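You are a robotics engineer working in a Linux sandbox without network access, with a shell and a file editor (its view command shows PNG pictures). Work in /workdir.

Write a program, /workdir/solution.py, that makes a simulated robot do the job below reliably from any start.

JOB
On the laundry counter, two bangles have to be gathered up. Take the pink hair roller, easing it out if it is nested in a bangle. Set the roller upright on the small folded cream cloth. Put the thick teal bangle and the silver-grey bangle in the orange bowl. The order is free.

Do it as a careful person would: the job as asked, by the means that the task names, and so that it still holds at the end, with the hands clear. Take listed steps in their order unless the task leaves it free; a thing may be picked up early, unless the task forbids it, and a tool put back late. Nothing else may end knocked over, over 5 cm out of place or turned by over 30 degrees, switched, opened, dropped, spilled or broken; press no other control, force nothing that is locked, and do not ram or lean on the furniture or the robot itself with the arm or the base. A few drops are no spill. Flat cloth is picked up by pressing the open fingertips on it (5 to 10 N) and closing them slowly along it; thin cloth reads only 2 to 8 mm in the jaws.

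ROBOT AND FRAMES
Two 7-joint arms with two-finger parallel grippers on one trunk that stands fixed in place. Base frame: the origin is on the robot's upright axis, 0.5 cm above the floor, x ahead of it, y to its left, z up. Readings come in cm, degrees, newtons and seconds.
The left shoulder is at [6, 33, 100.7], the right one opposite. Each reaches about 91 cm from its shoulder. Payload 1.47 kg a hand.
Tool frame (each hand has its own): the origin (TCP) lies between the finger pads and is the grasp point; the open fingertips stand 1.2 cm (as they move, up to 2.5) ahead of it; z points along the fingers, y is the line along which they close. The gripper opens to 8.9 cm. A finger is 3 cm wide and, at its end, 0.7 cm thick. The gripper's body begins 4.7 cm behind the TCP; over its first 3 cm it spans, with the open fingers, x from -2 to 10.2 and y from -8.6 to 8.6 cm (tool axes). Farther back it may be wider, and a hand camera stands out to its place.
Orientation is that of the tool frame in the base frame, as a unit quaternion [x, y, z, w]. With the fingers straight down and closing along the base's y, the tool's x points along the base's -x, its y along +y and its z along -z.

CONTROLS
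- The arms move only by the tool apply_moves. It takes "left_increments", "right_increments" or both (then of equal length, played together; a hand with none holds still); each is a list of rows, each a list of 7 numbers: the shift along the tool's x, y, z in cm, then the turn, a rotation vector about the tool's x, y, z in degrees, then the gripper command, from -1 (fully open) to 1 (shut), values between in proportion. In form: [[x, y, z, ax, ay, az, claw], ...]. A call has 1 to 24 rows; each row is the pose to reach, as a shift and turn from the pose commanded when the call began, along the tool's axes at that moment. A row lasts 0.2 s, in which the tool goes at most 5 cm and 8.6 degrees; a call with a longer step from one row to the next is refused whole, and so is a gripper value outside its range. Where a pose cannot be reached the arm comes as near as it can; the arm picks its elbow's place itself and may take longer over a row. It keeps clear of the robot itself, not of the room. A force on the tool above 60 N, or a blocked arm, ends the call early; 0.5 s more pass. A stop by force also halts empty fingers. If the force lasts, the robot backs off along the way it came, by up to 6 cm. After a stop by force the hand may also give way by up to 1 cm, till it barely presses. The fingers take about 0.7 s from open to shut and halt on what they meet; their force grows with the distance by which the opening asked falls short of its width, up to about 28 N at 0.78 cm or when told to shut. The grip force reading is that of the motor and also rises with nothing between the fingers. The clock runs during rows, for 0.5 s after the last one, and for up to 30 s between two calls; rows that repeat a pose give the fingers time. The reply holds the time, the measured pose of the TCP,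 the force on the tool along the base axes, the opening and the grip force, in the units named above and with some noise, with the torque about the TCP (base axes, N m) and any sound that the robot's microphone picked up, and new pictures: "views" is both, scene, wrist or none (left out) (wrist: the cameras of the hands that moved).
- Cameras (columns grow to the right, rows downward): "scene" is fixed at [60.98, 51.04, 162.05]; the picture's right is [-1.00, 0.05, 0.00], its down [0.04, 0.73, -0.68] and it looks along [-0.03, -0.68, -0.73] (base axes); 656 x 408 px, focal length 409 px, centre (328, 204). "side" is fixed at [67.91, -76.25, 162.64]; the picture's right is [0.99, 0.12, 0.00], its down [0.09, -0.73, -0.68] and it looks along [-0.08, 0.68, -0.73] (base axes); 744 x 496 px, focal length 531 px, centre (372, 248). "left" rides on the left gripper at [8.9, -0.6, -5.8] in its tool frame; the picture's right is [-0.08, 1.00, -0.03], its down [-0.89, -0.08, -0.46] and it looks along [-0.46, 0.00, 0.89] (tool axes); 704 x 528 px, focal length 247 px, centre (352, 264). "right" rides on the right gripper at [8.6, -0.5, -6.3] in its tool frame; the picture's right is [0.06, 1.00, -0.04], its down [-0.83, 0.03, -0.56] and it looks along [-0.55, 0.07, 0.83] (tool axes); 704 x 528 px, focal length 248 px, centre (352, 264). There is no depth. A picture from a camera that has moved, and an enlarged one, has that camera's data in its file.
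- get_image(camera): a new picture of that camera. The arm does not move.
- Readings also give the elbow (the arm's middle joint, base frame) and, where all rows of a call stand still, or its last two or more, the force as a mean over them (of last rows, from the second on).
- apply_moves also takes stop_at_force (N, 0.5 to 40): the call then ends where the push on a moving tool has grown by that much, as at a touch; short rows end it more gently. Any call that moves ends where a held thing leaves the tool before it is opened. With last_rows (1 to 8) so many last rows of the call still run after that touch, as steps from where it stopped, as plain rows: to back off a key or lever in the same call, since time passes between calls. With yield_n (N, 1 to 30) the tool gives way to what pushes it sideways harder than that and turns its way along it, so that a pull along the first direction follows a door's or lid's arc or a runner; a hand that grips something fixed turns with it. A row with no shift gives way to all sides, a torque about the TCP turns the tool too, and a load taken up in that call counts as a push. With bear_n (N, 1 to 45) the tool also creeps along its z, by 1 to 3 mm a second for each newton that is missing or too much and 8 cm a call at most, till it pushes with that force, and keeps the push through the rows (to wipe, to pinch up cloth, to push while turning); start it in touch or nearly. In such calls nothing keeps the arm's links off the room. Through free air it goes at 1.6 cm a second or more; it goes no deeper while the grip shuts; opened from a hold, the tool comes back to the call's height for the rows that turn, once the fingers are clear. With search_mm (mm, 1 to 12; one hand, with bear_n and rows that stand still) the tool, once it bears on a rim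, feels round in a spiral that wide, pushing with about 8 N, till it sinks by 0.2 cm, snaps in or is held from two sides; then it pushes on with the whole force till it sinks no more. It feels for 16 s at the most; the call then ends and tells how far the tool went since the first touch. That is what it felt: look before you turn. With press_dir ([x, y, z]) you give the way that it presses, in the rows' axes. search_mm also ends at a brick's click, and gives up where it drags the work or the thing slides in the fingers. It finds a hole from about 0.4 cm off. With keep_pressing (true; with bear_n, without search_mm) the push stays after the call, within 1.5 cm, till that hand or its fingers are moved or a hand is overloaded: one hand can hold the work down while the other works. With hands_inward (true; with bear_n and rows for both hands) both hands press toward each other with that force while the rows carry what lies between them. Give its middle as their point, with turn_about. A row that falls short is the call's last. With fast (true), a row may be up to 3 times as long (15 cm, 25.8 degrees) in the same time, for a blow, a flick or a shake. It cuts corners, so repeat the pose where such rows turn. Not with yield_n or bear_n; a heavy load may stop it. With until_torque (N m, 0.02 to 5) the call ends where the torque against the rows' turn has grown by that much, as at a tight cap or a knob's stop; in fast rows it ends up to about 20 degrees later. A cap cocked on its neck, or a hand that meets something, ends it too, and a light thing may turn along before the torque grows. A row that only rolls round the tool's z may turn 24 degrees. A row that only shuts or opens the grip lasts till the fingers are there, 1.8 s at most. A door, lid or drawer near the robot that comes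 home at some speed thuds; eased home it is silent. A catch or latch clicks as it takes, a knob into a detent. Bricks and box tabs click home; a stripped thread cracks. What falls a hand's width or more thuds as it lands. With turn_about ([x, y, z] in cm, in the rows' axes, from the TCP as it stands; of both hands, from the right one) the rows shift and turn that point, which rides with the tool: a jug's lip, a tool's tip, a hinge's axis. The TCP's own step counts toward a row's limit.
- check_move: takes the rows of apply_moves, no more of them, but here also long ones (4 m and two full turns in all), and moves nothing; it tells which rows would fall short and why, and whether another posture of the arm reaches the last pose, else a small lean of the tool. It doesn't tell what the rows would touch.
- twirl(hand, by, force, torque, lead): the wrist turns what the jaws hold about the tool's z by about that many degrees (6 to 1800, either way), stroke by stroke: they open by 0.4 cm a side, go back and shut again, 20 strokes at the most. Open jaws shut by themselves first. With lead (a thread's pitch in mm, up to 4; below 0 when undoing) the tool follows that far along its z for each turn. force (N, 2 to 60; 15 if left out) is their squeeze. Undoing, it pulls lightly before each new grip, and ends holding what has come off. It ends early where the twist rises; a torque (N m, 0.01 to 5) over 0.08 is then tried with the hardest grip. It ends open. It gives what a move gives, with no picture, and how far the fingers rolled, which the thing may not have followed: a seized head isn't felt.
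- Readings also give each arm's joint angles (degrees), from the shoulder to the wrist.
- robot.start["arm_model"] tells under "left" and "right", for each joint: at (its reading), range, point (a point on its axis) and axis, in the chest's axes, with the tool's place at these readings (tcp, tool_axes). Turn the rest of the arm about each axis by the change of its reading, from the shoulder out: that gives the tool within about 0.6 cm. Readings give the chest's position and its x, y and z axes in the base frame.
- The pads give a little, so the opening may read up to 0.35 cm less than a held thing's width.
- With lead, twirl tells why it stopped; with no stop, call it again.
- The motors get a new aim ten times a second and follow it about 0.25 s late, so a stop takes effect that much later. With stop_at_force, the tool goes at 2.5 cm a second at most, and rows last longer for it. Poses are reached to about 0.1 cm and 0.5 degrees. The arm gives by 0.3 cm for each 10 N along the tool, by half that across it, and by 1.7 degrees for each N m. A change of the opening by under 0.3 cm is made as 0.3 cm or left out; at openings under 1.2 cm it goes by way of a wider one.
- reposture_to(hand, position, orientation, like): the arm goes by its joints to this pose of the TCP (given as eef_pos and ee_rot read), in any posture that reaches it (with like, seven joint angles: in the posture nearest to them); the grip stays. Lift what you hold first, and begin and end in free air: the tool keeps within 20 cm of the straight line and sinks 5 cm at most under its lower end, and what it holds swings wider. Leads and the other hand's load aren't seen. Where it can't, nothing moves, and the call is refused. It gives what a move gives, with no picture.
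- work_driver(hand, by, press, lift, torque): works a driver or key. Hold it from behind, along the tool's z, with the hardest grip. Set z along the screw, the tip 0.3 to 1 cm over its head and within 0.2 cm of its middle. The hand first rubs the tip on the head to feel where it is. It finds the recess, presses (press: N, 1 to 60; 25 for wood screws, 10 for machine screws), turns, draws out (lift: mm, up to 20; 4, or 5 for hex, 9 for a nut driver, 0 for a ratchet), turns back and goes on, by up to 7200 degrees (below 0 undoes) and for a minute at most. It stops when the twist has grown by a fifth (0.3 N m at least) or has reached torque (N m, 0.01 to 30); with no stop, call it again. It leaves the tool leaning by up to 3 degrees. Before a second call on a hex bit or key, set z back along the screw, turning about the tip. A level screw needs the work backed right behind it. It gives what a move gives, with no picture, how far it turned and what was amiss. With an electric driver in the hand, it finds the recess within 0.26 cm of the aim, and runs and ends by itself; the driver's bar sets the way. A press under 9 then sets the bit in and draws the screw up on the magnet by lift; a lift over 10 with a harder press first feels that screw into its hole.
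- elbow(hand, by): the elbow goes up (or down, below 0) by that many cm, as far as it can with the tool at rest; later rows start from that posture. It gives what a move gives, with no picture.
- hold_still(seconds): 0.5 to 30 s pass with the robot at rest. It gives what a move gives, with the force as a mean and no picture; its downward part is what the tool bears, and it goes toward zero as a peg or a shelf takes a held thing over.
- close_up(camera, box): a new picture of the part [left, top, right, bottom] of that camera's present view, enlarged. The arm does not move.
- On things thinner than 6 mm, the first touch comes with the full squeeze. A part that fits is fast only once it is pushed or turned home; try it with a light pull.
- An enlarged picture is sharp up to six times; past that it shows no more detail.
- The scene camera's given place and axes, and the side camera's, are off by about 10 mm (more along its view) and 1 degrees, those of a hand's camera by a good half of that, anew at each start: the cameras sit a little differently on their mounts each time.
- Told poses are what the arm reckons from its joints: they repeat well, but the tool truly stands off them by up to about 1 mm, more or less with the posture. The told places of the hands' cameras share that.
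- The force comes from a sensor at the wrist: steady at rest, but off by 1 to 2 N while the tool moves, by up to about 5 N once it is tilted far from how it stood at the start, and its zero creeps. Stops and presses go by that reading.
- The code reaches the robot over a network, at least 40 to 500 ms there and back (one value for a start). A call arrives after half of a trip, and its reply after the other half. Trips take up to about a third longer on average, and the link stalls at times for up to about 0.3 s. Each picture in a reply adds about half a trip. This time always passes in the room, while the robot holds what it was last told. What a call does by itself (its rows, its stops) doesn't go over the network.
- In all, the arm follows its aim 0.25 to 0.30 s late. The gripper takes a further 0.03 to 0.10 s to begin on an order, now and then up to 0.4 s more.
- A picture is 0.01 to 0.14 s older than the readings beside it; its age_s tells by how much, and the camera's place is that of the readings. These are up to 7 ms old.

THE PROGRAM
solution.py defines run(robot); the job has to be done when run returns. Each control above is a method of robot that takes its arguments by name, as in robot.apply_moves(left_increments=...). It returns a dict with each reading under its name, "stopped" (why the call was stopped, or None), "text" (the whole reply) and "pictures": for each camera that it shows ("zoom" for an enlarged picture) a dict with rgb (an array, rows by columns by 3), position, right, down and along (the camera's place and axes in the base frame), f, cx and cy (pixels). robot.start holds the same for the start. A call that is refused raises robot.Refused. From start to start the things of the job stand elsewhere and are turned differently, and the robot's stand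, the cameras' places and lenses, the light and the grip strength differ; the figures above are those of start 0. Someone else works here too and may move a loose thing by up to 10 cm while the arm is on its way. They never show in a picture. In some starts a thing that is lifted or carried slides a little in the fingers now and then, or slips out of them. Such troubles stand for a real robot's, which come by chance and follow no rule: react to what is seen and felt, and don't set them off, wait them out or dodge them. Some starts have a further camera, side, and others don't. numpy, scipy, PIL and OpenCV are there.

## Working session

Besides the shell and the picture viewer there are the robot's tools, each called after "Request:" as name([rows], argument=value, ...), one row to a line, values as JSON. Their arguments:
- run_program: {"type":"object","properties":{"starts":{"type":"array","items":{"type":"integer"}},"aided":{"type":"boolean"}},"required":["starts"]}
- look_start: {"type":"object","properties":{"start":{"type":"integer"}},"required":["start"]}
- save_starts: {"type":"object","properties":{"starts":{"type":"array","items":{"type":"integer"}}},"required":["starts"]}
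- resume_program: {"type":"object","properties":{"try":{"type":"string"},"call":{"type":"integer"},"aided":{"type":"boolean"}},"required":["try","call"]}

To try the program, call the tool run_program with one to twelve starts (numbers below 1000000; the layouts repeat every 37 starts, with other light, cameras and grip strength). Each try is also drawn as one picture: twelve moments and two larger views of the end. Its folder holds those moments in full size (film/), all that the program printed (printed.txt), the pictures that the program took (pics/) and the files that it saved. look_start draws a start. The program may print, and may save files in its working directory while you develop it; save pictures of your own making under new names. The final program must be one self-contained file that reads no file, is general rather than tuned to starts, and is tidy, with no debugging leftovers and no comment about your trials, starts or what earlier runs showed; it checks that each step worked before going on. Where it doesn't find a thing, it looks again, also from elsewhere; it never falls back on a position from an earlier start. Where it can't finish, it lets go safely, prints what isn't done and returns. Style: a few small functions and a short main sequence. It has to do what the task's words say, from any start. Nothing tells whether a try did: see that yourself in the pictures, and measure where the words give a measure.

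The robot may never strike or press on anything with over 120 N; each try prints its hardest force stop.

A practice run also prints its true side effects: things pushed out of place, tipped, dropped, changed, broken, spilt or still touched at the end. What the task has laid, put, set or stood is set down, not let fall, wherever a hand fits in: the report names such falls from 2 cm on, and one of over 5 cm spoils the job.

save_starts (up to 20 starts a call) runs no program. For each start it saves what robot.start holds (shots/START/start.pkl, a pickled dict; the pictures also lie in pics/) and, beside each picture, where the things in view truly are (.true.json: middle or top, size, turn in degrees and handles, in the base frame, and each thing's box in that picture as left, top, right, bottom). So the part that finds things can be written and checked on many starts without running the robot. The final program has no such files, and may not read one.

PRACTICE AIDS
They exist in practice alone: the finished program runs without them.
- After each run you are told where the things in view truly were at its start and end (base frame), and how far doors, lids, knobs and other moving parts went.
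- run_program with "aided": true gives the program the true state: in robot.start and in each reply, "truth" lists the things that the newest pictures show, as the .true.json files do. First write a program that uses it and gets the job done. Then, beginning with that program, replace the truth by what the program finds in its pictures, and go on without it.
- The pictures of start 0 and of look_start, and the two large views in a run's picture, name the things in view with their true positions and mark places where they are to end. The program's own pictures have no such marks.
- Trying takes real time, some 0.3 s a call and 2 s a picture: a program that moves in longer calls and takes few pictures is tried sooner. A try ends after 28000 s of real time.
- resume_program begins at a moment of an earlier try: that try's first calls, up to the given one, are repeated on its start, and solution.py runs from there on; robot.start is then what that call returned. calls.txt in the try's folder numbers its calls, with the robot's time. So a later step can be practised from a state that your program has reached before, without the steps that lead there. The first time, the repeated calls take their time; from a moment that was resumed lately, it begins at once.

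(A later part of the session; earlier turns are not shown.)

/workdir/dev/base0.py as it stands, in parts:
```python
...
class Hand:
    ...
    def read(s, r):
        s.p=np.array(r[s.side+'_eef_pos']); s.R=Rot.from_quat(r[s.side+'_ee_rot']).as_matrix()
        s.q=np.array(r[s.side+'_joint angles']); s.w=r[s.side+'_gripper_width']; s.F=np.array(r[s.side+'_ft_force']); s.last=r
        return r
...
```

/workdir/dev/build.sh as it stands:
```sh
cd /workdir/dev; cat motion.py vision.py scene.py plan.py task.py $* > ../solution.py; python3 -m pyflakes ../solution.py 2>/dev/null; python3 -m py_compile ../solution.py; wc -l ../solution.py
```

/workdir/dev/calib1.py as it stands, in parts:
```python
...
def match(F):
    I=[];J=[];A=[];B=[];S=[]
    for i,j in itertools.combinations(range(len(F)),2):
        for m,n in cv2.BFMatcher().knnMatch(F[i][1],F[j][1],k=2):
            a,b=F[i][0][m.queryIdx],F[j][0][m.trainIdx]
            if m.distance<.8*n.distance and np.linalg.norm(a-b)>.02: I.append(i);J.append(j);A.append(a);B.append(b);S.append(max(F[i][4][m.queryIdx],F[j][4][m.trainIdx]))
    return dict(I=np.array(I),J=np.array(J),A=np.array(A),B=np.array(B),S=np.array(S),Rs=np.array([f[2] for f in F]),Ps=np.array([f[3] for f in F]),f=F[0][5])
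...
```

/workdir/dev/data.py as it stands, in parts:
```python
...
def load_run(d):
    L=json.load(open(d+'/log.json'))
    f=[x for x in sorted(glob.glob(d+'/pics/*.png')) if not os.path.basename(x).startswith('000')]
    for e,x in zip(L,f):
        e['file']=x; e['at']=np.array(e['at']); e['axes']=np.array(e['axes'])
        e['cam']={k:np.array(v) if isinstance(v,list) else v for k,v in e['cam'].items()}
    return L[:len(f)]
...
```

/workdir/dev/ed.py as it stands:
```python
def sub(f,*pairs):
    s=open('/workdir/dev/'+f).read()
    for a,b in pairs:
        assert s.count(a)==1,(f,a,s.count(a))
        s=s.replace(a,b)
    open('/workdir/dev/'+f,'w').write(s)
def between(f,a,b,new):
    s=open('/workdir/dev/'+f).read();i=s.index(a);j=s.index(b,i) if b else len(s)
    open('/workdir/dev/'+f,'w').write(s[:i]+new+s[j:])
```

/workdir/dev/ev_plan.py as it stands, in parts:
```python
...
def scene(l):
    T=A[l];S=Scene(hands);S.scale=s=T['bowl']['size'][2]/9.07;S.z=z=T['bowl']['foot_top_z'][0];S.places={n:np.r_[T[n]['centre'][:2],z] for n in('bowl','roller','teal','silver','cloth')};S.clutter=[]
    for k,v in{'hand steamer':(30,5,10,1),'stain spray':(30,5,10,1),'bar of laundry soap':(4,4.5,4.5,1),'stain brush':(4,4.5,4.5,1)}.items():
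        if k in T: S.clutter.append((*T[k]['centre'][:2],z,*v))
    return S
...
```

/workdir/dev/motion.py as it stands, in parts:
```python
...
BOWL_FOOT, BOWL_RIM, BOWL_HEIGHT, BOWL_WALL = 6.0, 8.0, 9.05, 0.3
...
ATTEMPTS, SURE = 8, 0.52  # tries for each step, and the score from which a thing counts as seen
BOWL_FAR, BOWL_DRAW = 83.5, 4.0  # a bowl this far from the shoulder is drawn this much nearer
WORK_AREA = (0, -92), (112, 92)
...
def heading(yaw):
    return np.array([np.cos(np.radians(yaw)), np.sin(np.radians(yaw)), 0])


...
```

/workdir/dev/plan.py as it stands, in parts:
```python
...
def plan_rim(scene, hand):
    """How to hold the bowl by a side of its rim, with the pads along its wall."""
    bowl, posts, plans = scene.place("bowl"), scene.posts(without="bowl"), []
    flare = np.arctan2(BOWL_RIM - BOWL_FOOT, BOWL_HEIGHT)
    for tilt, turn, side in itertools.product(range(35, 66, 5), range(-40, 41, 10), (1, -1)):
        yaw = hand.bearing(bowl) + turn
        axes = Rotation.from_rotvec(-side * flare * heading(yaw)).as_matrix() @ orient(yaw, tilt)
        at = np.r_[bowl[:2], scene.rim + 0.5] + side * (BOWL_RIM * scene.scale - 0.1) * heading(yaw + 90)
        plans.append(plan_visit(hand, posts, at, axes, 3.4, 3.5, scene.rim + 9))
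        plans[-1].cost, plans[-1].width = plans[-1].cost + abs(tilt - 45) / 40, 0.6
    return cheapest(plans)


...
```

Request:
run_program(starts=[2041,2057,2058,2069,2047,2031,2033,2034], aided=true)

```text
start 2041: the program ran to its end; ended at 230 s after 96 calls; force stops 0; side effects: none; picture: runs/013_start2041/film.png
truly, at the start (base frame, cm): hair roller middle [68.7, -12.6, 85.0], turned -92.0 degrees; polishing cloth middle [65.4, 10.0, 82.7], turned -20.0 degrees; bangle middle [68.7, -12.6, 82.8], turned -92.0 degrees; drip bowl middle [91.1, -14.3, 86.4], turned 13.0 degrees; bangle middle [62.6, -35.0, 82.7], turned -13.0 degrees
truly, at the end (base frame, cm): hair roller middle [65.3, 10.0, 86.1], turned -77.0 degrees; polishing cloth middle [65.4, 10.0, 82.8], turned -20.0 degrees; bangle middle [88.4, -15.0, 83.2], turned -126.0 degrees; drip bowl middle [87.5, -14.8, 86.4], turned 16.0 degrees; bangle middle [88.3, -13.9, 84.3], turned 11.0 degrees
truly, parts that move: hand steamer steam switch slides from 0 (shut) to 13 (open) mm: 0 at the start, 0 to 0 on the way, 0 at the end; stain spray trigger turns from 0 (shut) to 20 (open) degrees: -0 at the start, -0 to -0 on the way, -0 at the end
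The hair roller is in its place.
The teal bangle is in its place.
The silver bangle is in its place.

start 2057: the program ran to its end; ended at 266 s after 95 calls; force stops 0; side effects: none; picture: runs/013_start2057/film.png
truly, at the start (base frame, cm): hair roller middle [67.2, 19.8, 86.6], turned -105.0 degrees; polishing cloth middle [87.0, 21.8, 84.3], turned -1.0 degrees; bangle middle [67.2, 19.8, 84.4], turned -105.0 degrees; drip bowl middle [90.1, -6.3, 88.1], turned 170.0 degrees; bangle middle [68.2, -34.3, 84.2], turned -40.0 degrees
truly, at the end (base frame, cm): hair roller middle [86.8, 21.7, 87.8], turned -101.0 degrees; polishing cloth middle [87.0, 21.8, 84.3], turned -1.0 degrees; bangle middle [87.4, -8.0, 84.8], turned -131.0 degrees; drip bowl middle [86.6, -7.0, 88.1], turned 174.0 degrees; bangle middle [88.2, -5.7, 85.6], turned 3.0 degrees
truly, parts that move: hand steamer steam switch slides from 0 (shut) to 13 (open) mm: 0 at the start, 0 to 0 on the way, 0 at the end; stain spray trigger turns from 0 (shut) to 20 (open) degrees: -0 at the start, -0 to -0 on the way, -0 at the end
The hair roller is in its place.
The teal bangle is in its place.
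The silver bangle is in its place.

start 2058: the program ran to its end; ended at 237 s after 94 calls; force stops 0; side effects: none; picture: runs/013_start2058/film.png
truly, at the start (base frame, cm): hair roller middle [50.7, 1.9, 88.1], turned -99.0 degrees; polishing cloth middle [63.7, 32.4, 85.7], turned 139.0 degrees; bangle middle [50.7, 1.9, 85.8], turned -99.0 degrees; drip bowl middle [87.5, 4.1, 89.5], turned 33.0 degrees; bangle middle [65.6, -12.9, 85.6], turned -69.0 degrees
truly, at the end (base frame, cm): hair roller middle [63.5, 32.3, 89.2], turned -65.0 degrees; polishing cloth middle [63.8, 32.4, 85.8], turned 139.0 degrees; bangle middle [85.3, 4.6, 86.2], turned -67.0 degrees; drip bowl middle [84.6, 5.7, 89.5], turned 39.0 degrees; bangle middle [85.4, 4.5, 87.4], turned -1.0 degrees
truly, parts that move: stain spray trigger turns from 0 (shut) to 20 (open) degrees: -0 at the start, -0 to -0 on the way, -0 at the end; laundry chest duster drawer slides from 0 (shut) to 381 (open) mm: 68.6 at the start, 68.6 to 68.6 on the way, 68.6 at the end; hand steamer steam switch slides from 0 (shut) to 14 (open) mm: 0 at the start, 0 to 0 on the way, 0 at the end
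The hair roller is in its place.
The teal bangle is in its place.
The silver bangle is in its place.

start 2069: the program ran to its end; ended at 245 s after 92 calls; force stops 0; side effects: none; picture: runs/013_start2069/film.png
truly, at the start (base frame, cm): hair roller middle [80.3, -30.7, 96.1], turned -102.0 degrees; polishing cloth middle [65.9, 8.6, 93.6], turned 59.0 degrees; bangle middle [79.9, -30.9, 93.7], turned -96.0 degrees; drip bowl middle [90.2, -15.4, 97.7], turned 145.0 degrees; bangle middle [46.3, -33.1, 93.4], turned 92.0 degrees; tumble dryer program dial middle [49.8, -5.5, 82.1], turned to -0.0 degrees (shut 0.0, open 315.0)
truly, at the end (base frame, cm): hair roller middle [65.6, 8.6, 97.3], turned -67.0 degrees; polishing cloth middle [65.9, 8.6, 93.6], turned 59.0 degrees; bangle middle [88.3, -13.9, 94.1], turned -53.0 degrees; drip bowl middle [86.8, -15.7, 97.7], turned 149.0 degrees; bangle middle [89.0, -16.8, 94.8], turned 81.0 degrees; sponge middle [53.5, -74.1, 94.6]
truly, parts that move: tumble dryer program dial turns from 0 (shut) to 315 (open) degrees: -0 at the start, -0 to -0 on the way, -0 at the end; tumble dryer water tank slides from 0 (shut) to 210 (open) mm: 0 at the start, 0 to 0 on the way, 0 at the end; hand steamer steam switch slides from 0 (shut) to 15 (open) mm: 0 at the start, 0 to 0 on the way, 0 at the end; stain spray trigger turns from 0 (shut) to 20 (open) degrees: -0 at the start, -0 to -0 on the way, -0 at the end
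The hair roller is in its place.
The teal bangle is in its place.
The silver bangle is in its place.

start 2047: the program ran to its end; ended at 243 s after 95 calls; force stops 0; side effects: none; picture: runs/013_start2047/film.png
truly, at the start (base frame, cm): hair roller middle [64.8, 1.1, 85.1], turned -23.0 degrees; polishing cloth middle [83.9, 10.9, 82.8], turned -80.0 degrees; bangle middle [64.8, 1.1, 82.9], turned -23.0 degrees; drip bowl middle [86.0, -8.3, 86.6], turned 69.0 degrees; bangle middle [62.1, -22.7, 82.8], turned -75.0 degrees
truly, at the end (base frame, cm): hair roller middle [83.6, 10.9, 86.2], turned -9.0 degrees; polishing cloth middle [83.9, 10.9, 82.8], turned -80.0 degrees; bangle middle [83.0, -8.4, 83.3], turned -30.0 degrees; drip bowl middle [82.6, -9.6, 86.6], turned 66.0 degrees; bangle middle [82.1, -9.1, 84.4], turned -33.0 degrees
truly, parts that move: hand steamer steam switch slides from 0 (shut) to 13 (open) mm: 0 at the start, 0 to 0 on the way, 0 at the end; stain spray trigger turns from 0 (shut) to 20 (open) degrees: -0 at the start, -0 to -0 on the way, -0 at the end; tumble dryer door turns from 0 (shut) to 130 (open) degrees: 0 at the start, 0 to 0 on the way, 0 at the end
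The hair roller is in its place.
The teal bangle is in its place.
The silver bangle is in its place.

start 2031: the program ran to its end; ended at 250 s after 83 calls; force stops 0; side effects: none; picture: runs/013_start2031/film.png
truly, at the start (base frame, cm): hair roller middle [59.8, -0.3, 94.4], turned 133.0 degrees; polishing cloth middle [65.8, 19.0, 91.9], turned -58.0 degrees; bangle middle [59.6, -0.6, 92.0], turned 147.0 degrees; drip bowl middle [66.6, -26.4, 96.0], turned -120.0 degrees; bangle middle [62.9, -42.1, 91.8], turned 28.0 degrees
truly, at the end (base frame, cm): hair roller middle [65.5, 18.9, 95.6], turned 151.0 degrees; polishing cloth middle [65.8, 19.0, 91.9], turned -58.0 degrees; bangle middle [67.3, -25.2, 92.4], turned 142.0 degrees; drip bowl middle [66.6, -26.3, 96.0], turned -120.0 degrees; bangle middle [68.7, -25.0, 93.6], turned 24.0 degrees
truly, parts that move: tumble dryer program dial turns from 0 (shut) to 315 (open) degrees: -0 at the start, -0 to -0 on the way, -0 at the end; hand steamer steam switch slides from 0 (shut) to 15 (open) mm: 0 at the start, 0 to 0 on the way, 0 at the end; washing machine soap drawer slides from 0 (shut) to 209 (open) mm: 0 at the start, 0 to 0 on the way, 0 at the end; tumble dryer water tank slides from 0 (shut) to 209 (open) mm: 0 at the start, 0 to 0 on the way, 0 at the end; stain spray trigger turns from 0 (shut) to 20 (open) degrees: -0 at the start, -0 to -0 on the way, -0 at the end
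The hair roller is in its place.
The teal bangle is in its place.
The silver bangle is in its place.

start 2033: the program ran to its end; ended at 212 s after 82 calls; force stops 0; side effects: none; picture: runs/013_start2033/film.png
truly, at the start (base frame, cm): hair roller middle [70.4, -3.8, 96.2], turned 163.0 degrees; polishing cloth middle [82.9, -24.2, 93.7], turned -60.0 degrees; bangle middle [70.9, -3.6, 93.8], turned 167.0 degrees; drip bowl middle [82.9, -51.8, 97.9], turned -155.0 degrees; bangle middle [66.4, -38.5, 93.6], turned 136.0 degrees; stain brush middle [45.2, -48.3, 94.9], turned -135.0 degrees
truly, at the end (base frame, cm): hair roller middle [82.7, -24.3, 97.5], turned 142.0 degrees; polishing cloth middle [82.9, -24.2, 93.7], turned -60.0 degrees; bangle middle [83.3, -49.6, 94.2], turned 163.0 degrees; drip bowl middle [82.9, -51.8, 97.9], turned -155.0 degrees; bangle middle [85.4, -52.0, 95.0], turned 158.0 degrees; laundry capsule middle [17.9, -62.5, 94.0], turned -176.0 degrees; laundry capsule middle [27.0, -65.9, 94.0], turned 145.0 degrees; laundry capsule middle [13.4, -69.1, 94.0], turned -175.0 degrees; laundry capsule middle [18.5, -75.4, 94.0], turned 165.0 degrees; sponge middle [36.9, -59.2, 94.8]; measuring jug middle [36.0, -87.6, 100.8], turned -138.0 degrees; stain spray trigger middle [59.1, -68.8, 112.3], turned to -0.0 degrees (shut 0.0, open 20.0); stain brush middle [45.2, -48.3, 94.9], turned -135.0 degrees; stain spray middle [58.9, -65.5, 105.0], turned 93.0 degrees
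truly, parts that move: stain spray trigger turns from 0 (shut) to 20 (open) degrees: -0 at the start, -0 to -0 on the way, -0 at the end; hand steamer steam switch slides from 0 (shut) to 15 (open) mm: 0 at the start, 0 to 0 on the way, 0 at the end; washing machine soap drawer slides from 0 (shut) to 214 (open) mm: 0 at the start, 0 to 0 on the way, 0 at the end; tumble dryer program dial turns from 0 (shut) to 315 (open) degrees: -0 at the start, -0 to -0 on the way, -0 at the end; tumble dryer water tank slides from 0 (shut) to 214 (open) mm: 0 at the start, 0 to 0 on the way, 0 at the end
The hair roller is in its place.
The teal bangle is in its place.
The silver bangle is in its place.

start 2034: the program ran to its end; ended at 236 s after 86 calls; force stops 0; side effects: none; picture: runs/013_start2034/film.png
truly, at the start (base frame, cm): hair roller middle [56.1, -4.2, 88.1], turned 64.0 degrees; polishing cloth middle [63.7, 20.2, 85.7], turned -58.0 degrees; bangle middle [56.1, -4.2, 85.8], turned 64.0 degrees; drip bowl middle [80.6, -4.8, 89.5], turned -153.0 degrees; bangle middle [66.2, -11.2, 85.7], turned -91.0 degrees
truly, at the end (base frame, cm): hair roller middle [63.6, 20.2, 89.2], turned 88.0 degrees; polishing cloth middle [63.7, 20.2, 85.7], turned -58.0 degrees; bangle middle [81.1, -3.4, 86.2], turned 78.0 degrees; drip bowl middle [80.7, -4.7, 89.5], turned -153.0 degrees; bangle middle [80.3, -3.7, 87.4], turned -71.0 degrees
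truly, parts that move: hand steamer steam switch slides from 0 (shut) to 13 (open) mm: 0 at the start, 0 to 0 on the way, 0 at the end
The hair roller is in its place.
The teal bangle is in its place.
The silver bangle is in its place.
```

```bash
cd /workdir/dev; python3 sum.py '013*' | cut -c1-300; grep -h -A1 "draw_bowl" ../runs/013_start2058/trace.txt | cut -c1-150 | tail -22; for n in 2041 2057 2069 2047; do grep -h -A1 "draw_bowl/grip" ../runs/013_start$n/trace.txt | sed -n 4,5p | cut -c1-110; done; cat > falls.py <<'E'
import sys,glob,re,numpy as np
for d in sorted(sum([glob.glob('/workdir/runs/'+p) for p in sys.argv[1:]],[])):
    T=open(d+'/trace.txt').read().split('\n');o=[];w=''
    for l in T:
        if re.match(r'    \w t',l): w=l.split()[3]
        m=re.match(r'      moved (teal|silver|roller) \[(.*?)\] -> \[(.*?)\]',l)
        if m and w=='set_down/grip': o.append('%s %.1f'%(m[1],float(m[2].split()[2])-float(m[3].split()[2])))
    print(d.split('start')[1],*o,end=' | ')
E
python3 falls.py '013*'
```

```text
2031 L33 250s F6 S71 r66 c65 | l0.1/30 l0.0/30 r1.0/40 r1.0/29 r1.0/40 r1.0/26 | err s -0.28,-0.37 q0.97
2033 L35 212s F4 C72 c59 | r0.2/30 r0.1/30 r1.4/40 r1.4/32 r1.0/40 r1.0/32 | mv roller 0.2 t0; mv teal 0.3 t26
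2034 L36 236s F2 C70 S59 r74 c42 | l0.1/30 l-0.0/30 r1.0/40 r1.0/29 r1.0/40 r1.0/29 | err c -4.6,13.15 q0.42
2041 L6 230s F3 S71 | l0.1/30 l0.0/30 r0.2/46 r1.4/40 r1.4/35 r1.5/40 r1.5/35 | mv bowl 0.5 t1
2047 L12 243s F4 S61 r66 | l0.2/30 l0.1/30 r0.0/46 r1.0/40 r1.0/29 r1.0/40 r1.0/29 | mv roller 0.5 t1; mv bowl 0.5 t1; mv teal 0.3 t8
2057 L22 266s F5 S63 c74 | l0.3/30 l0.2/30 r0.2/46 r2.2/40 r2.6/38 r2.8/40 r2.8/41 | mv bowl 0.5 t0; mv teal 1.9 t0
2058 L23 237s F3 S64 c70 | l0.1/30 l-0.0/30 l0.1/46 l1.3/40 l1.8/38 l1.7/40 l1.9/38 | mv bowl 0.8 t1
2069 L34 245s F2 R72 r74 c71 | r0.1/30 r0.0/30 r0.2/46 r2.0/40 r2.0/41 r2.1/40 r2.1/41 | mv bowl 0.8 t1
    l t 104.0 draw_bowl/approach/travel [ 83.97  11.31 103.  ] w 4.81 F [0.1, 0.7, 1.0] q [ -6  49  41  64 -64  40  65]  
  search bowl 1 draw_bowl/approach [87.53  3.99 85.22] score 1 err [ 0.03 -0.11]
  search bowl 1 draw_bowl/approach [87.53  3.99 85.22] score 1 err [ 0.03 -0.11]
  plan bowl left cost 0.1 tilt 46 turn 13 roll -17 [86.16 11.5  94.46]
    l t 107.5 draw_bowl/grip [ 83.94  11.3  102.99] w 3.4 F [0.2, 0.3, 0.4] q [ -6  49  41  64 -64  40  65]  
    l t 110.4 draw_bowl [86.05 11.54 98.  ] w 3.4 F [0.2, 0.5, 0.7] q [ -4  55  38  59 -66  37  65]  
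  search bowl 1 draw_bowl [87.55  3.98 85.22] score 1 err [ 0.05 -0.12]
  search bowl 1 draw_bowl [87.55  3.98 85.22] score 1 err [ 0.05 -0.12]
    l t 113.4 draw_bowl [86.15 11.49 94.51] w 3.4 F [0.3, 0.3, 0.7] q [ -4  58  38  60 -71  35  69]  
    l t 116.7 draw_bowl/grip [86.14 11.48 94.53] w 0.55 F [0.2, 0.5, 0.3] q [ -4  58  38  60 -71  35  69]  
      moved bowl [87.5  4.1 89.5] -> [88.3  4.3 89.6] tilt 1 in tool [-4.6  6.3  4.6] -> [-3.9  6.2  5.1]
    l t 119.4 draw_bowl [82.45 12.89 94.49] w 0.55 F [0.2, 0.2, 1.3] q [ -9  48  37  76 -73  30  77]  
    l t 122.3 draw_bowl/grip [82.46 12.81 94.41] w 3.4 F [0.4, 0.5, 0.5] q [ -9  49  37  76 -73  30  77]  
    l t 124.2 draw_bowl [82.39 12.84 98.01] w 3.4 F [0.1, 0.3, 0.4] q [-10  46  39  75 -69  32  73]  
    l t 125.7 draw_bowl [ 80.22  12.73 102.88] w 3.4 F [0.6, 0.2, 0.4] q [-14  40  44  79 -66  36  71]  
    l t 135.3 take/approach/travel [45.98  1.82 99.97] w 3.4 F [0.2, 0.5, 0.4] q [-84  25 122 139 -61  23  48]  
    r t 118.5 draw_bowl/grip [86.16 -9.01 91.09] w 0.52 F [1.0, -0.2, 0.3] q [  1  58  24  63 -10  17 -33]  
      moved bowl [ 91.1 -14.3  86.4] -> [ 91.4 -13.9  86.5] tilt 1 in tool [-4.2  6.1  4.4] -> [-3.8  6.   4.7
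    r t 133.1 draw_bowl/grip [84.59 -1.27 92.79] w 0.56 F [-0.9, 0.0, 0.5] q [  6  62  28  55 -17  23 -30]  
      moved bowl [90.1 -6.3 88.1] -> [90.4 -5.8 88.1] tilt 0 in tool [-4.3  6.3  4.4] -> [-3.9  6.2  4.7]
    r t 119.9 draw_bowl/grip [ 84.73  -9.3  102.76] w 0.65 F [-0.7, 0.9, 0.3] q [ -7  51  38  62 -26  30 -22] 
      moved bowl [ 90.2 -15.4  97.7] -> [ 90.7 -14.8  97.8] tilt 1 in tool [-4.7  6.8  4.7] -> [-4.1  6.8  5.2
    r t 119.0 draw_bowl/grip [ 86.98 -15.63  91.14] w 0.68 F [2.0, 0.4, 0.2] q [ -1  55  19  68 -18  14  18]  
      moved bowl [86.  -8.3 86.6] -> [86.5 -8.4 86.6] tilt 1 in tool [-4.3 -6.2  4.2] -> [-3.9 -6.1  4.5]
2031 teal 0.9 | 2033 teal 1.3 teal 0.0 silver 0.8 | 2034 teal 0.9 | 2041 teal 1.1 | 2047 teal 0.4 silver 0.4 | 2057 teal 1.8 silver 0.8 | 2058 teal 1.4 silver 0.8 | 2069 teal 1.4 silver 0.7 | 
```

```bash
cd /workdir/dev && python3 - <<'E'
from ed import *
sub('motion.py',('83.5, 4.0','83.5, 4.2'))
sub('plan.py',('''        at = np.r_[bowl[:2], scene.rim + 0.5] + side * (BOWL_RIM * scene.scale - 0.1) * heading(yaw + 90)
''','''        at = np.r_[bowl[:2], scene.rim + 0.5] + (BOWL_RIM * scene.scale - 0.1) * heading(yaw + side * 86)
'''))
E
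sh build.sh dbg.py
```

```text
1039 ../solution.py
```

Request:
run_program(starts=[3700,3701,3702,3703,3704,3705,3706,3707,3708,3709,3710,3711], aided=true)

```text
start 3700: the program ran to its end; ended at 208 s after 82 calls; force stops 0; side effects: none; picture: runs/014_start3700/film.png
truly, at the start (base frame, cm): hair roller middle [72.5, -38.5, 86.8], turned -171.0 degrees; polishing cloth middle [65.2, 13.9, 84.5], turned -89.0 degrees; bangle middle [72.5, -38.5, 84.6], turned -171.0 degrees; drip bowl middle [87.6, -28.5, 88.3], turned 8.0 degrees; bangle middle [58.7, -41.9, 84.4], turned 110.0 degrees
truly, at the end (base frame, cm): hair roller middle [65.0, 13.9, 88.0], turned -128.0 degrees; polishing cloth middle [65.2, 13.9, 84.5], turned -89.0 degrees; bangle middle [87.6, -27.8, 85.0], turned -156.0 degrees; drip bowl middle [87.6, -28.5, 88.3], turned 8.0 degrees; bangle middle [88.2, -27.2, 86.1], turned 116.0 degrees
truly, parts that move: hand steamer steam switch slides from 0 (shut) to 13 (open) mm: 0 at the start, 0 to 0 on the way, 0 at the end; stain spray trigger turns from 0 (shut) to 20 (open) degrees: -0 at the start, -0 to -0 on the way, -0 at the end
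The hair roller is in its place.
The teal bangle is in its place.
The silver bangle is in its place.

start 3701: the program ran to its end; ended at 250 s after 92 calls; force stops 0; side effects: none; picture: runs/014_start3701/film.png
truly, at the start (base frame, cm): hair roller middle [64.5, -13.1, 98.7], turned 14.0 degrees; polishing cloth middle [82.2, 19.1, 96.2], turned -84.0 degrees; bangle middle [65.2, -12.9, 96.4], turned 22.0 degrees; drip bowl middle [81.5, -22.5, 100.4], turned -67.0 degrees; bangle middle [64.7, -39.1, 96.0], turned 43.0 degrees
truly, at the end (base frame, cm): hair roller middle [82.0, 19.0, 100.0], turned 41.0 degrees; polishing cloth middle [82.2, 19.1, 96.2], turned -84.0 degrees; bangle middle [80.0, -30.3, 96.7], turned -2.0 degrees; drip bowl middle [78.9, -28.5, 100.4], turned -67.0 degrees; bangle middle [79.5, -26.9, 97.5], turned 70.0 degrees
truly, parts that move: tumble dryer water tank slides from 0 (shut) to 216 (open) mm: 0 at the start, 0 to 0 on the way, 0 at the end; tumble dryer program dial turns from 0 (shut) to 315 (open) degrees: -0 at the start, -0 to -0 on the way, -0 at the end; stain spray trigger turns from 0 (shut) to 20 (open) degrees: -0 at the start, -0 to -0 on the way, -0 at the end
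Trouble: the teal bangle or the bowl has moved
The hair roller is in its place.
The teal bangle is in its place.
The silver bangle is in its place.

start 3702: the program ran to its end; ended at 227 s after 83 calls; force stops 0; side effects: none; picture: runs/014_start3702/film.png
truly, at the start (base frame, cm): hair roller middle [58.5, -26.7, 97.1], turned -18.0 degrees; polishing cloth middle [83.6, 10.1, 94.6], turned 70.0 degrees; bangle middle [58.4, -27.3, 94.7], turned -15.0 degrees; drip bowl middle [77.2, -27.7, 98.8], turned -104.0 degrees; bangle middle [60.5, -39.0, 94.5], turned -78.0 degrees; tumble dryer program dial middle [54.9, -2.0, 82.9], turned to -0.0 degrees (shut 0.0, open 315.0)
truly, at the end (base frame, cm): hair roller middle [83.2, 10.0, 98.4], turned 15.0 degrees; polishing cloth middle [83.6, 10.1, 94.6], turned 70.0 degrees; bangle middle [78.2, -26.3, 95.1], turned 4.0 degrees; drip bowl middle [77.2, -27.7, 98.8], turned -104.0 degrees; bangle middle [78.6, -26.0, 96.4], turned -53.0 degrees; stain brush middle [55.9, -57.2, 95.8], turned -53.0 degrees
truly, parts that move: tumble dryer program dial turns from 0 (shut) to 315 (open) degrees: -0 at the start, -0 to -0 on the way, -0 at the end; tumble dryer water tank slides from 0 (shut) to 213 (open) mm: 0 at the start, 0 to 0 on the way, 0 at the end; hand steamer steam switch slides from 0 (shut) to 15 (open) mm: 0 at the start, 0 to 0 on the way, 0 at the end; stain spray trigger turns from 0 (shut) to 20 (open) degrees: -0 at the start, -0 to -0 on the way, -0 at the end
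The hair roller is in its place.
The teal bangle is in its place.
The silver bangle is in its place.

start 3703: the program ran to its end; ended at 212 s after 82 calls; force stops 0; side effects: none; picture: runs/014_start3703/film.png
truly, at the start (base frame, cm): hair roller middle [41.0, 44.2, 97.0], turned -101.0 degrees; polishing cloth middle [18.9, 63.6, 94.4], turned -78.0 degrees; bangle middle [41.3, 44.1, 94.5], turned -110.0 degrees; drip bowl middle [55.8, 59.8, 98.6], turned 40.0 degrees; bangle middle [68.1, 26.7, 94.3], turned -14.0 degrees
truly, at the end (base frame, cm): hair roller middle [18.9, 63.4, 98.2], turned -52.0 degrees; polishing cloth middle [18.9, 63.6, 94.4], turned -78.0 degrees; bangle middle [56.1, 61.5, 94.9], turned -106.0 degrees; drip bowl middle [55.8, 59.8, 98.6], turned 40.0 degrees; bangle middle [56.4, 62.1, 96.2], turned 22.0 degrees; tumble dryer water tank middle [23.9, 64.4, 81.9], slid to 0.0 (shut 0.0, open 21.3); flannel middle [6.9, 93.6, 94.1], its own corners [[5.5, 113.9, 94.1], [-12.8, 93.1, 94.1], [7.9, 74.3, 94.1], [26.3, 95.1, 94.1]], 100% lying open
truly, parts that move: tumble dryer water tank slides from 0 (shut) to 213 (open) mm: 0 at the start, 0 to 0 on the way, 0 at the end; tumble dryer program dial turns from 0 (shut) to 315 (open) degrees: -0 at the start, -0 to -0 on the way, -0 at the end; hand steamer steam switch slides from 0 (shut) to 15 (open) mm: 0 at the start, 0 to 0 on the way, 0 at the end; tumble dryer power button slides from 0 (shut) to 2 (open) mm: -0 at the start, -0 to -0 on the way, -0 at the end; tumble dryer start button slides from 0 (shut) to 2 (open) mm: -0 at the start, -0 to -0 on the way, -0 at the end; washing machine soap drawer slides from 0 (shut) to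 213 (open) mm: 0 at the start, 0 to 0 on the way, 0 at the end; washing machine program dial turns from 0 (shut) to 315 (open) degrees: -0 at the start, -0 to -0 on the way, -0 at the end; stain spray trigger turns from 0 (shut) to 20 (open) degrees: -0 at the start, -0 to -0 on the way, -0 at the end
The hair roller is in its place.
The teal bangle is in its place.
The silver bangle is in its place.

start 3704: the program ran to its end; ended at 243 s after 83 calls; force stops 0; side effects: none; picture: runs/014_start3704/film.png
truly, at the start (base frame, cm): hair roller middle [67.0, 2.8, 93.7], turned 73.0 degrees; polishing cloth middle [63.6, 24.3, 91.2], turned -171.0 degrees; bangle middle [66.5, 2.4, 91.4], turned 77.0 degrees; drip bowl middle [76.5, -28.7, 95.3], turned 81.0 degrees; bangle middle [59.6, -35.6, 91.1], turned 120.0 degrees
truly, at the end (base frame, cm): hair roller middle [63.5, 24.2, 95.0], turned 91.0 degrees; polishing cloth middle [63.6, 24.3, 91.2], turned -171.0 degrees; bangle middle [77.9, -29.8, 91.8], turned 32.0 degrees; drip bowl middle [76.5, -28.7, 95.3], turned 81.0 degrees; bangle middle [78.2, -27.2, 92.7], turned 124.0 degrees
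truly, parts that move: tumble dryer program dial turns from 0 (shut) to 315 (open) degrees: -0 at the start, -0 to -0 on the way, -0 at the end; hand steamer steam switch slides from 0 (shut) to 15 (open) mm: 0 at the start, 0 to 0 on the way, 0 at the end; stain spray trigger turns from 0 (shut) to 20 (open) degrees: -0 at the start, -0 to -0 on the way, -0 at the end
The hair roller is in its place.
The teal bangle is in its place.
The silver bangle is in its place.

start 3705: the program ran to its end; ended at 227 s after 83 calls; force stops 0; side effects: none; picture: runs/014_start3705/film.png
truly, at the start (base frame, cm): hair roller middle [58.9, 8.1, 83.1], turned -45.0 degrees; polishing cloth middle [68.5, 26.9, 80.8], turned -13.0 degrees; bangle middle [58.9, 8.1, 80.9], turned -45.0 degrees; drip bowl middle [73.3, 1.4, 84.5], turned -88.0 degrees; bangle middle [69.3, -22.5, 80.8], turned -43.0 degrees
truly, at the end (base frame, cm): hair roller middle [68.4, 26.9, 84.2], turned -25.0 degrees; polishing cloth middle [68.5, 26.9, 80.8], turned -13.0 degrees; bangle middle [73.7, 0.9, 81.3], turned -67.0 degrees; drip bowl middle [73.3, 1.4, 84.5], turned -88.0 degrees; bangle middle [73.2, 2.6, 82.3], turned -15.0 degrees
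truly, parts that move: laundry chest duster drawer slides from 0 (shut) to 363 (open) mm: 25.2 at the start, 25.2 to 25.2 on the way, 25.2 at the end; tumble dryer door turns from 0 (shut) to 130 (open) degrees: 0 at the start, 0 to 0 on the way, 0 at the end; hand steamer steam switch slides from 0 (shut) to 13 (open) mm: 0 at the start, 0 to 0 on the way, 0 at the end
The hair roller is in its place.
The teal bangle is in its place.
The silver bangle is in its place.

start 3706: the program ran to its end; ended at 237 s after 95 calls; force stops 0; side effects: none; picture: runs/014_start3706/film.png
truly, at the start (base frame, cm): hair roller middle [68.7, -12.6, 85.0], turned -92.0 degrees; polishing cloth middle [65.4, 10.0, 82.7], turned -20.0 degrees; bangle middle [68.7, -12.6, 82.8], turned -92.0 degrees; drip bowl middle [91.1, -14.3, 86.4], turned 13.0 degrees; bangle middle [62.6, -35.0, 82.7], turned -13.0 degrees; tumble dryer program dial middle [51.7, 0.9, 72.5], turned to -0.0 degrees (shut 0.0, open 315.0); tumble dryer water tank middle [58.2, 18.5, 71.8], slid to 0.0 (shut 0.0, open 18.7)
truly, at the end (base frame, cm): hair roller middle [65.5, 10.0, 86.1], turned -77.0 degrees; polishing cloth middle [65.5, 10.0, 82.8], turned -20.0 degrees; bangle middle [89.3, -14.3, 83.2], turned -96.0 degrees; drip bowl middle [87.9, -14.4, 86.4], turned 22.0 degrees; bangle middle [88.9, -14.2, 84.3], turned -7.0 degrees
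truly, parts that move: tumble dryer program dial turns from 0 (shut) to 315 (open) degrees: -0 at the start, -0 to -0 on the way, -0 at the end; tumble dryer water tank slides from 0 (shut) to 187 (open) mm: 0 at the start, 0 to 0 on the way, 0 at the end; hand steamer steam switch slides from 0 (shut) to 13 (open) mm: 0 at the start, 0 to 0 on the way, 0 at the end; stain spray trigger turns from 0 (shut) to 20 (open) degrees: -0 at the start, -0 to -0 on the way, -0 at the end
The hair roller is in its place.
The teal bangle is in its place.
The silver bangle is in its place.

start 3707: the program ran to its end; ended at 229 s after 84 calls; force stops 0; side effects: none; picture: runs/014_start3707/film.png
truly, at the start (base frame, cm): hair roller middle [63.5, 8.6, 94.1], turned -89.0 degrees; polishing cloth middle [78.8, 31.4, 91.6], turned -42.0 degrees; bangle middle [64.0, 8.7, 91.7], turned -83.0 degrees; drip bowl middle [83.7, -13.6, 95.7], turned -163.0 degrees; bangle middle [79.0, -30.1, 91.5], turned 169.0 degrees; tumble dryer power button middle [55.8, -9.1, 78.6], slid to -0.0 (shut 0.0, open 0.2)
truly, at the end (base frame, cm): hair roller middle [78.4, 31.5, 95.3], turned -67.0 degrees; polishing cloth middle [78.8, 31.4, 91.6], turned -42.0 degrees; bangle middle [84.2, -11.0, 92.1], turned -83.0 degrees; drip bowl middle [83.6, -13.2, 95.7], turned -162.0 degrees; bangle middle [84.4, -11.1, 93.4], turned -156.0 degrees
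truly, parts that move: tumble dryer power button slides from 0 (shut) to 2 (open) mm: -0 at the start, -0 to -0 on the way, -0 at the end; tumble dryer water tank slides from 0 (shut) to 208 (open) mm: 0 at the start, 0 to 0 on the way, 0 at the end; tumble dryer program dial turns from 0 (shut) to 315 (open) degrees: -0 at the start, -0 to -0 on the way, -0 at the end; hand steamer steam switch slides from 0 (shut) to 15 (open) mm: 0 at the start, 0 to 0 on the way, 0 at the end; stain spray trigger turns from 0 (shut) to 20 (open) degrees: -0 at the start, -0 to -0 on the way, -0 at the end
The hair roller is in its place.
The teal bangle is in its place.
The silver bangle is in its place.

start 3708: the program ran to its end; ended at 213 s after 85 calls; force stops 0; side effects: none; picture: runs/014_start3708/film.png
truly, at the start (base frame, cm): hair roller middle [65.2, -19.5, 86.9], turned -65.0 degrees; polishing cloth middle [67.7, 27.7, 84.7], turned 129.0 degrees; bangle middle [65.2, -19.5, 84.7], turned -65.0 degrees; drip bowl middle [85.0, -25.6, 88.4], turned 101.0 degrees; bangle middle [80.3, -9.4, 84.6], turned 93.0 degrees
truly, at the end (base frame, cm): hair roller middle [67.6, 27.8, 88.1], turned -31.0 degrees; polishing cloth middle [67.7, 27.7, 84.7], turned 129.0 degrees; bangle middle [84.9, -24.8, 85.1], turned -42.0 degrees; drip bowl middle [85.0, -25.6, 88.4], turned 101.0 degrees; bangle middle [84.8, -24.5, 86.3], turned 94.0 degrees
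The hair roller is in its place.
The teal bangle is in its place.
The silver bangle is in its place.

start 3709: the program ran to its end; ended at 199 s after 82 calls; force stops 0; side effects: none; picture: runs/014_start3709/film.png
truly, at the start (base frame, cm): hair roller middle [61.6, 3.5, 88.3], turned -1.0 degrees; polishing cloth middle [61.7, 15.9, 86.0], turned -72.0 degrees; bangle middle [61.6, 3.5, 86.1], turned -1.0 degrees; drip bowl middle [81.2, -14.3, 89.8], turned 24.0 degrees; bangle middle [79.5, -36.2, 85.9], turned -143.0 degrees
truly, at the end (base frame, cm): hair roller middle [61.5, 15.8, 89.4], turned 7.0 degrees; polishing cloth middle [61.7, 15.9, 86.0], turned -72.0 degrees; bangle middle [81.3, -13.6, 86.5], turned 1.0 degrees; drip bowl middle [81.2, -14.3, 89.8], turned 24.0 degrees; bangle middle [80.9, -13.3, 87.6], turned -108.0 degrees
truly, parts that move: stain spray trigger turns from 0 (shut) to 20 (open) degrees: -0 at the start, -0 to -0 on the way, -0 at the end; hand steamer steam switch slides from 0 (shut) to 13 (open) mm: 0 at the start, 0 to 0 on the way, 0 at the end
The hair roller is in its place.
The teal bangle is in its place.
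The silver bangle is in its place.

start 3710: the program ran to its end; ended at 248 s after 85 calls; force stops 0; side effects: none; picture: runs/014_start3710/film.png
truly, at the start (base frame, cm): hair roller middle [60.3, -7.7, 84.3], turned -77.0 degrees; polishing cloth middle [66.0, 16.3, 82.1], turned 32.0 degrees; bangle middle [60.3, -7.7, 82.1], turned -77.0 degrees; drip bowl middle [77.8, -8.6, 85.7], turned 86.0 degrees; bangle middle [62.1, -25.9, 82.0], turned -114.0 degrees
truly, at the end (base frame, cm): hair roller middle [65.7, 16.2, 85.4], turned -56.0 degrees; polishing cloth middle [66.0, 16.3, 82.1], turned 32.0 degrees; bangle middle [77.8, -7.6, 82.5], turned -59.0 degrees; drip bowl middle [77.8, -8.6, 85.7], turned 86.0 degrees; bangle middle [75.5, -8.9, 83.3], turned -69.0 degrees
truly, parts that move: stain spray trigger turns from 0 (shut) to 20 (open) degrees: -0 at the start, -0 to -0 on the way, -0 at the end
The hair roller is in its place.
The teal bangle is in its place.
The silver bangle is in its place.

start 3711: the program ran to its end; ended at 246 s after 84 calls; force stops 0; side effects: none; picture: runs/014_start3711/film.png
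truly, at the start (base frame, cm): hair roller middle [68.1, 11.5, 94.0], turned 84.0 degrees; polishing cloth middle [55.7, 28.2, 91.5], turned 109.0 degrees; bangle middle [68.0, 11.2, 91.6], turned 93.0 degrees; drip bowl middle [78.4, -12.9, 95.6], turned 168.0 degrees; bangle middle [59.8, -26.1, 91.4], turned 151.0 degrees
truly, at the end (base frame, cm): hair roller middle [55.4, 28.1, 95.2], turned 97.0 degrees; polishing cloth middle [55.7, 28.2, 91.5], turned 109.0 degrees; bangle middle [78.5, -11.3, 92.0], turned 105.0 degrees; drip bowl middle [78.4, -12.9, 95.6], turned 168.0 degrees; bangle middle [77.4, -15.2, 92.7], turned 142.0 degrees
truly, parts that move: tumble dryer program dial turns from 0 (shut) to 315 (open) degrees: -0 at the start, -0 to -0 on the way, -0 at the end; tumble dryer water tank slides from 0 (shut) to 206 (open) mm: 0 at the start, 0 to 0 on the way, 0 at the end; hand steamer steam switch slides from 0 (shut) to 14 (open) mm: 0 at the start, 0 to 0 on the way, 0 at the end
The hair roller is in its place.
The teal bangle is in its place.
The silver bangle is in its place.
```

```bash
cd /workdir/dev && python3 sum.py '014*' | cut -c1-330; python3 falls.py '014*'
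```

```text
3700 L0 208s F4 S74 c57 | r0.1/30 r0.0/30 r1.2/40 r1.4/29 r1.0/40 r1.0/29 | 
3701 L1 250s F3 C67 r56 c52 | l0.2/30 l0.1/30 r1.1/40 r1.0/40 r1.0/26 r0.9/40 r0.9/26 | err c 1.05,1.27 q0.52; mv bowl 6.5 t0; TROUBLE the teal bangle or the bowl has moved
3702 L2 227s F3 S72 r67 | l0.5/40 l0.1/40 r1.1/40 r1.1/29 r0.9/40 r0.9/26 | 
3703 L3 212s F4 C47 R49 c62 | l0.1/30 l0.0/30 l1.2/40 l1.1/29 l0.9/40 l0.9/26 | 
3704 L4 242s F2 S66 r68 c74 | l0.1/30 l0.0/30 r1.0/40 r1.0/29 r1.0/40 r1.0/26 | 
3705 L5 227s F3 C73 S67 c68 | l0.1/30 l-0.0/30 l0.9/40 l0.9/32 r0.9/40 r0.9/29 | mv silver 0.2 t16
3706 L6 236s F1 C74 r74 c73 | l0.1/30 l-0.0/30 r0.2/46 r2.1/40 r2.1/38 r2.2/40 r2.2/38 | mv bowl 1.0 t1
3707 L7 229s F2 C72 c67 | l0.1/30 l0.0/30 r1.4/40 r1.4/32 r1.3/40 r1.3/32 | err b -0.07,0.36 q1
3708 L8 213s F4 S66 r74 c63 | l0.1/30 l-0.0/30 r1.0/40 r1.0/29 r1.0/40 r1.0/29 | mv roller 0.4 t0
3709 L9 199s F3 S71 c66 | r0.1/30 r0.0/30 r1.0/40 r1.0/29 r0.9/40 r0.9/29 | 
3710 L10 248s F3 S68 c69 | l0.1/30 l-0.0/30 r1.0/40 r1.0/29 r0.9/40 r0.9/29 | 
3711 L11 246s F3 r69 c73 | l0.1/30 l0.0/30 r1.1/40 r1.1/29 r1.0/40 r1.0/23 | 
3700 teal 0.8 | 3701 teal 0.8 silver 0.9 | 3702 teal 0.8 | 3703 teal 0.9 | 3704 teal 0.7 silver 0.8 | 3705 teal 0.7 | 3706 teal 1.3 silver 0.7 | 3707 teal 1.0 | 3708 teal 0.8 | 3709 teal 0.8 silver 0.8 | 3710 teal 0.8 silver 0.6 | 3711 teal 1.1 silver 1.2 | 
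```

```bash
cd /workdir/dev && sed -i 's/side \* 86/side * 93/' plan.py; grep "search [crf]\|learn\|search bowl 12" ../runs/014_start3703/trace.txt | cut -c1-330;  grep "search [crf]" ../runs/014_start3701/trace.txt | cut -c1-200; grep "search [c]" ../runs/013_start2034/trace.txt | cut -c1-200; cat > show.py <<'E'
import sys;from data import *
ims=[]
for a in sys.argv[1:]:
    d,idx=a.split(':');L=load_run(sorted(glob.glob('/workdir/runs/*start'+d))[-1])
    for i in idx.split(','):
        im=cv2.resize(cv2.imread(L[int(i)]['file']),(470,352),interpolation=cv2.INTER_AREA);cv2.putText(im,d+':'+i,(4,16),0,.6,(0,255,255));ims.append(im)
ims+=[ims[0]*0]*(-len(ims)%3)
cv2.imwrite('/workdir/dev/m1.jpg',np.vstack([np.hstack(ims[i:i+3]) for i in range(0,len(ims),3)]))
E
python3 show.py 3703:0,1,2,3 3701:14,15,13 2034:14,15
```

```text
  search bowl 12 survey [55.78 59.82 93.62  1.06] score 0.98 err [-0.02  0.02] [93.8, 103.4]
  search cloth 12 survey [18.88 63.27 93.62] score 0.47 err [-0.02 -0.33] 
  search roller 12 survey [41.   44.13 93.62] score 0.49 err [ 0.   -0.07] 
  learn 19.3s [(82, 54, 30), (105, 32, 30), (78, 18, 4), (84, 57, 4), (85, 31, 4), (94, 13, 4), (108, -3, 4), (109, -8, 4)] [array([-0.3 ,  0.29,  0.76,  0.55,  0.53, -0.99]), array([ 0.26, -0.05,  0.32, -0.69,  0.33,  0.15])]
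  search roller 1 take/approach [41.04 44.19 93.62] score 1.10 err [ 0.04 -0.01] 
  search roller 1 take [41.   44.22 93.62] score 0.84 err [0.   0.02] 
  search cloth 1 approach [18.88 63.52 93.62] score 0.62 err [-0.02 -0.08] 
  search cloth 1  [18.93 63.42 93.62] score 0.62 err [ 0.03 -0.18] 
  search roller 1  [18.87 63.36 94.9 ] score 0.87 err [-0.03 -0.04] 
  search cloth 1  [18.93 63.32 93.62] score 0.72 err [ 0.03 -0.28] 
  search roller 1  [18.87 63.36 94.9 ] score 0.98 err [-0.03 -0.04] 
  search cloth 12 survey [82.   19.   95.46] score 0.67 err [-0.2 -0.1] 
  search roller 12 survey [ 64.25 -13.08  95.46] score 0.85 err [-0.25  0.02] 
  search roller 1 take/approach [ 64.48 -13.07  95.46] score 1.04 err [-0.02  0.03] 
  search roller 1 take [ 64.42 -13.01  95.46] score 0.56 err [-0.08  0.09] 
  search cloth 1 approach [83.25 20.37 95.46] score 0.52 err [1.05 1.27] 
  search cloth 1  [82.16 19.01 95.46] score 0.70 err [-0.04 -0.09] 
  search roller 1  [81.96 18.95 96.75] score 0.74 err [-0.04 -0.05] 
  search cloth 1  [82.05 19.01 95.46] score 0.69 err [-0.15 -0.09] 
  search roller 1  [81.85 18.95 96.75] score 0.78 err [-0.15 -0.05] 
  search cloth 12 survey [63.62 20.25 85.1 ] score 0.70 err [-0.08  0.05] 
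  search cloth 1 approach [59.1  33.35 85.1 ] score 0.42 err [-4.6  13.15] 
  search cloth 1 approach [63.55 20.25 85.1 ] score 0.69 err [-0.15  0.05] 
  search cloth 1  [63.55 20.25 85.1 ] score 0.69 err [-0.15  0.05] 
  search cloth 1  [63.8  20.25 85.1 ] score 0.69 err [0.1  0.05] 
```

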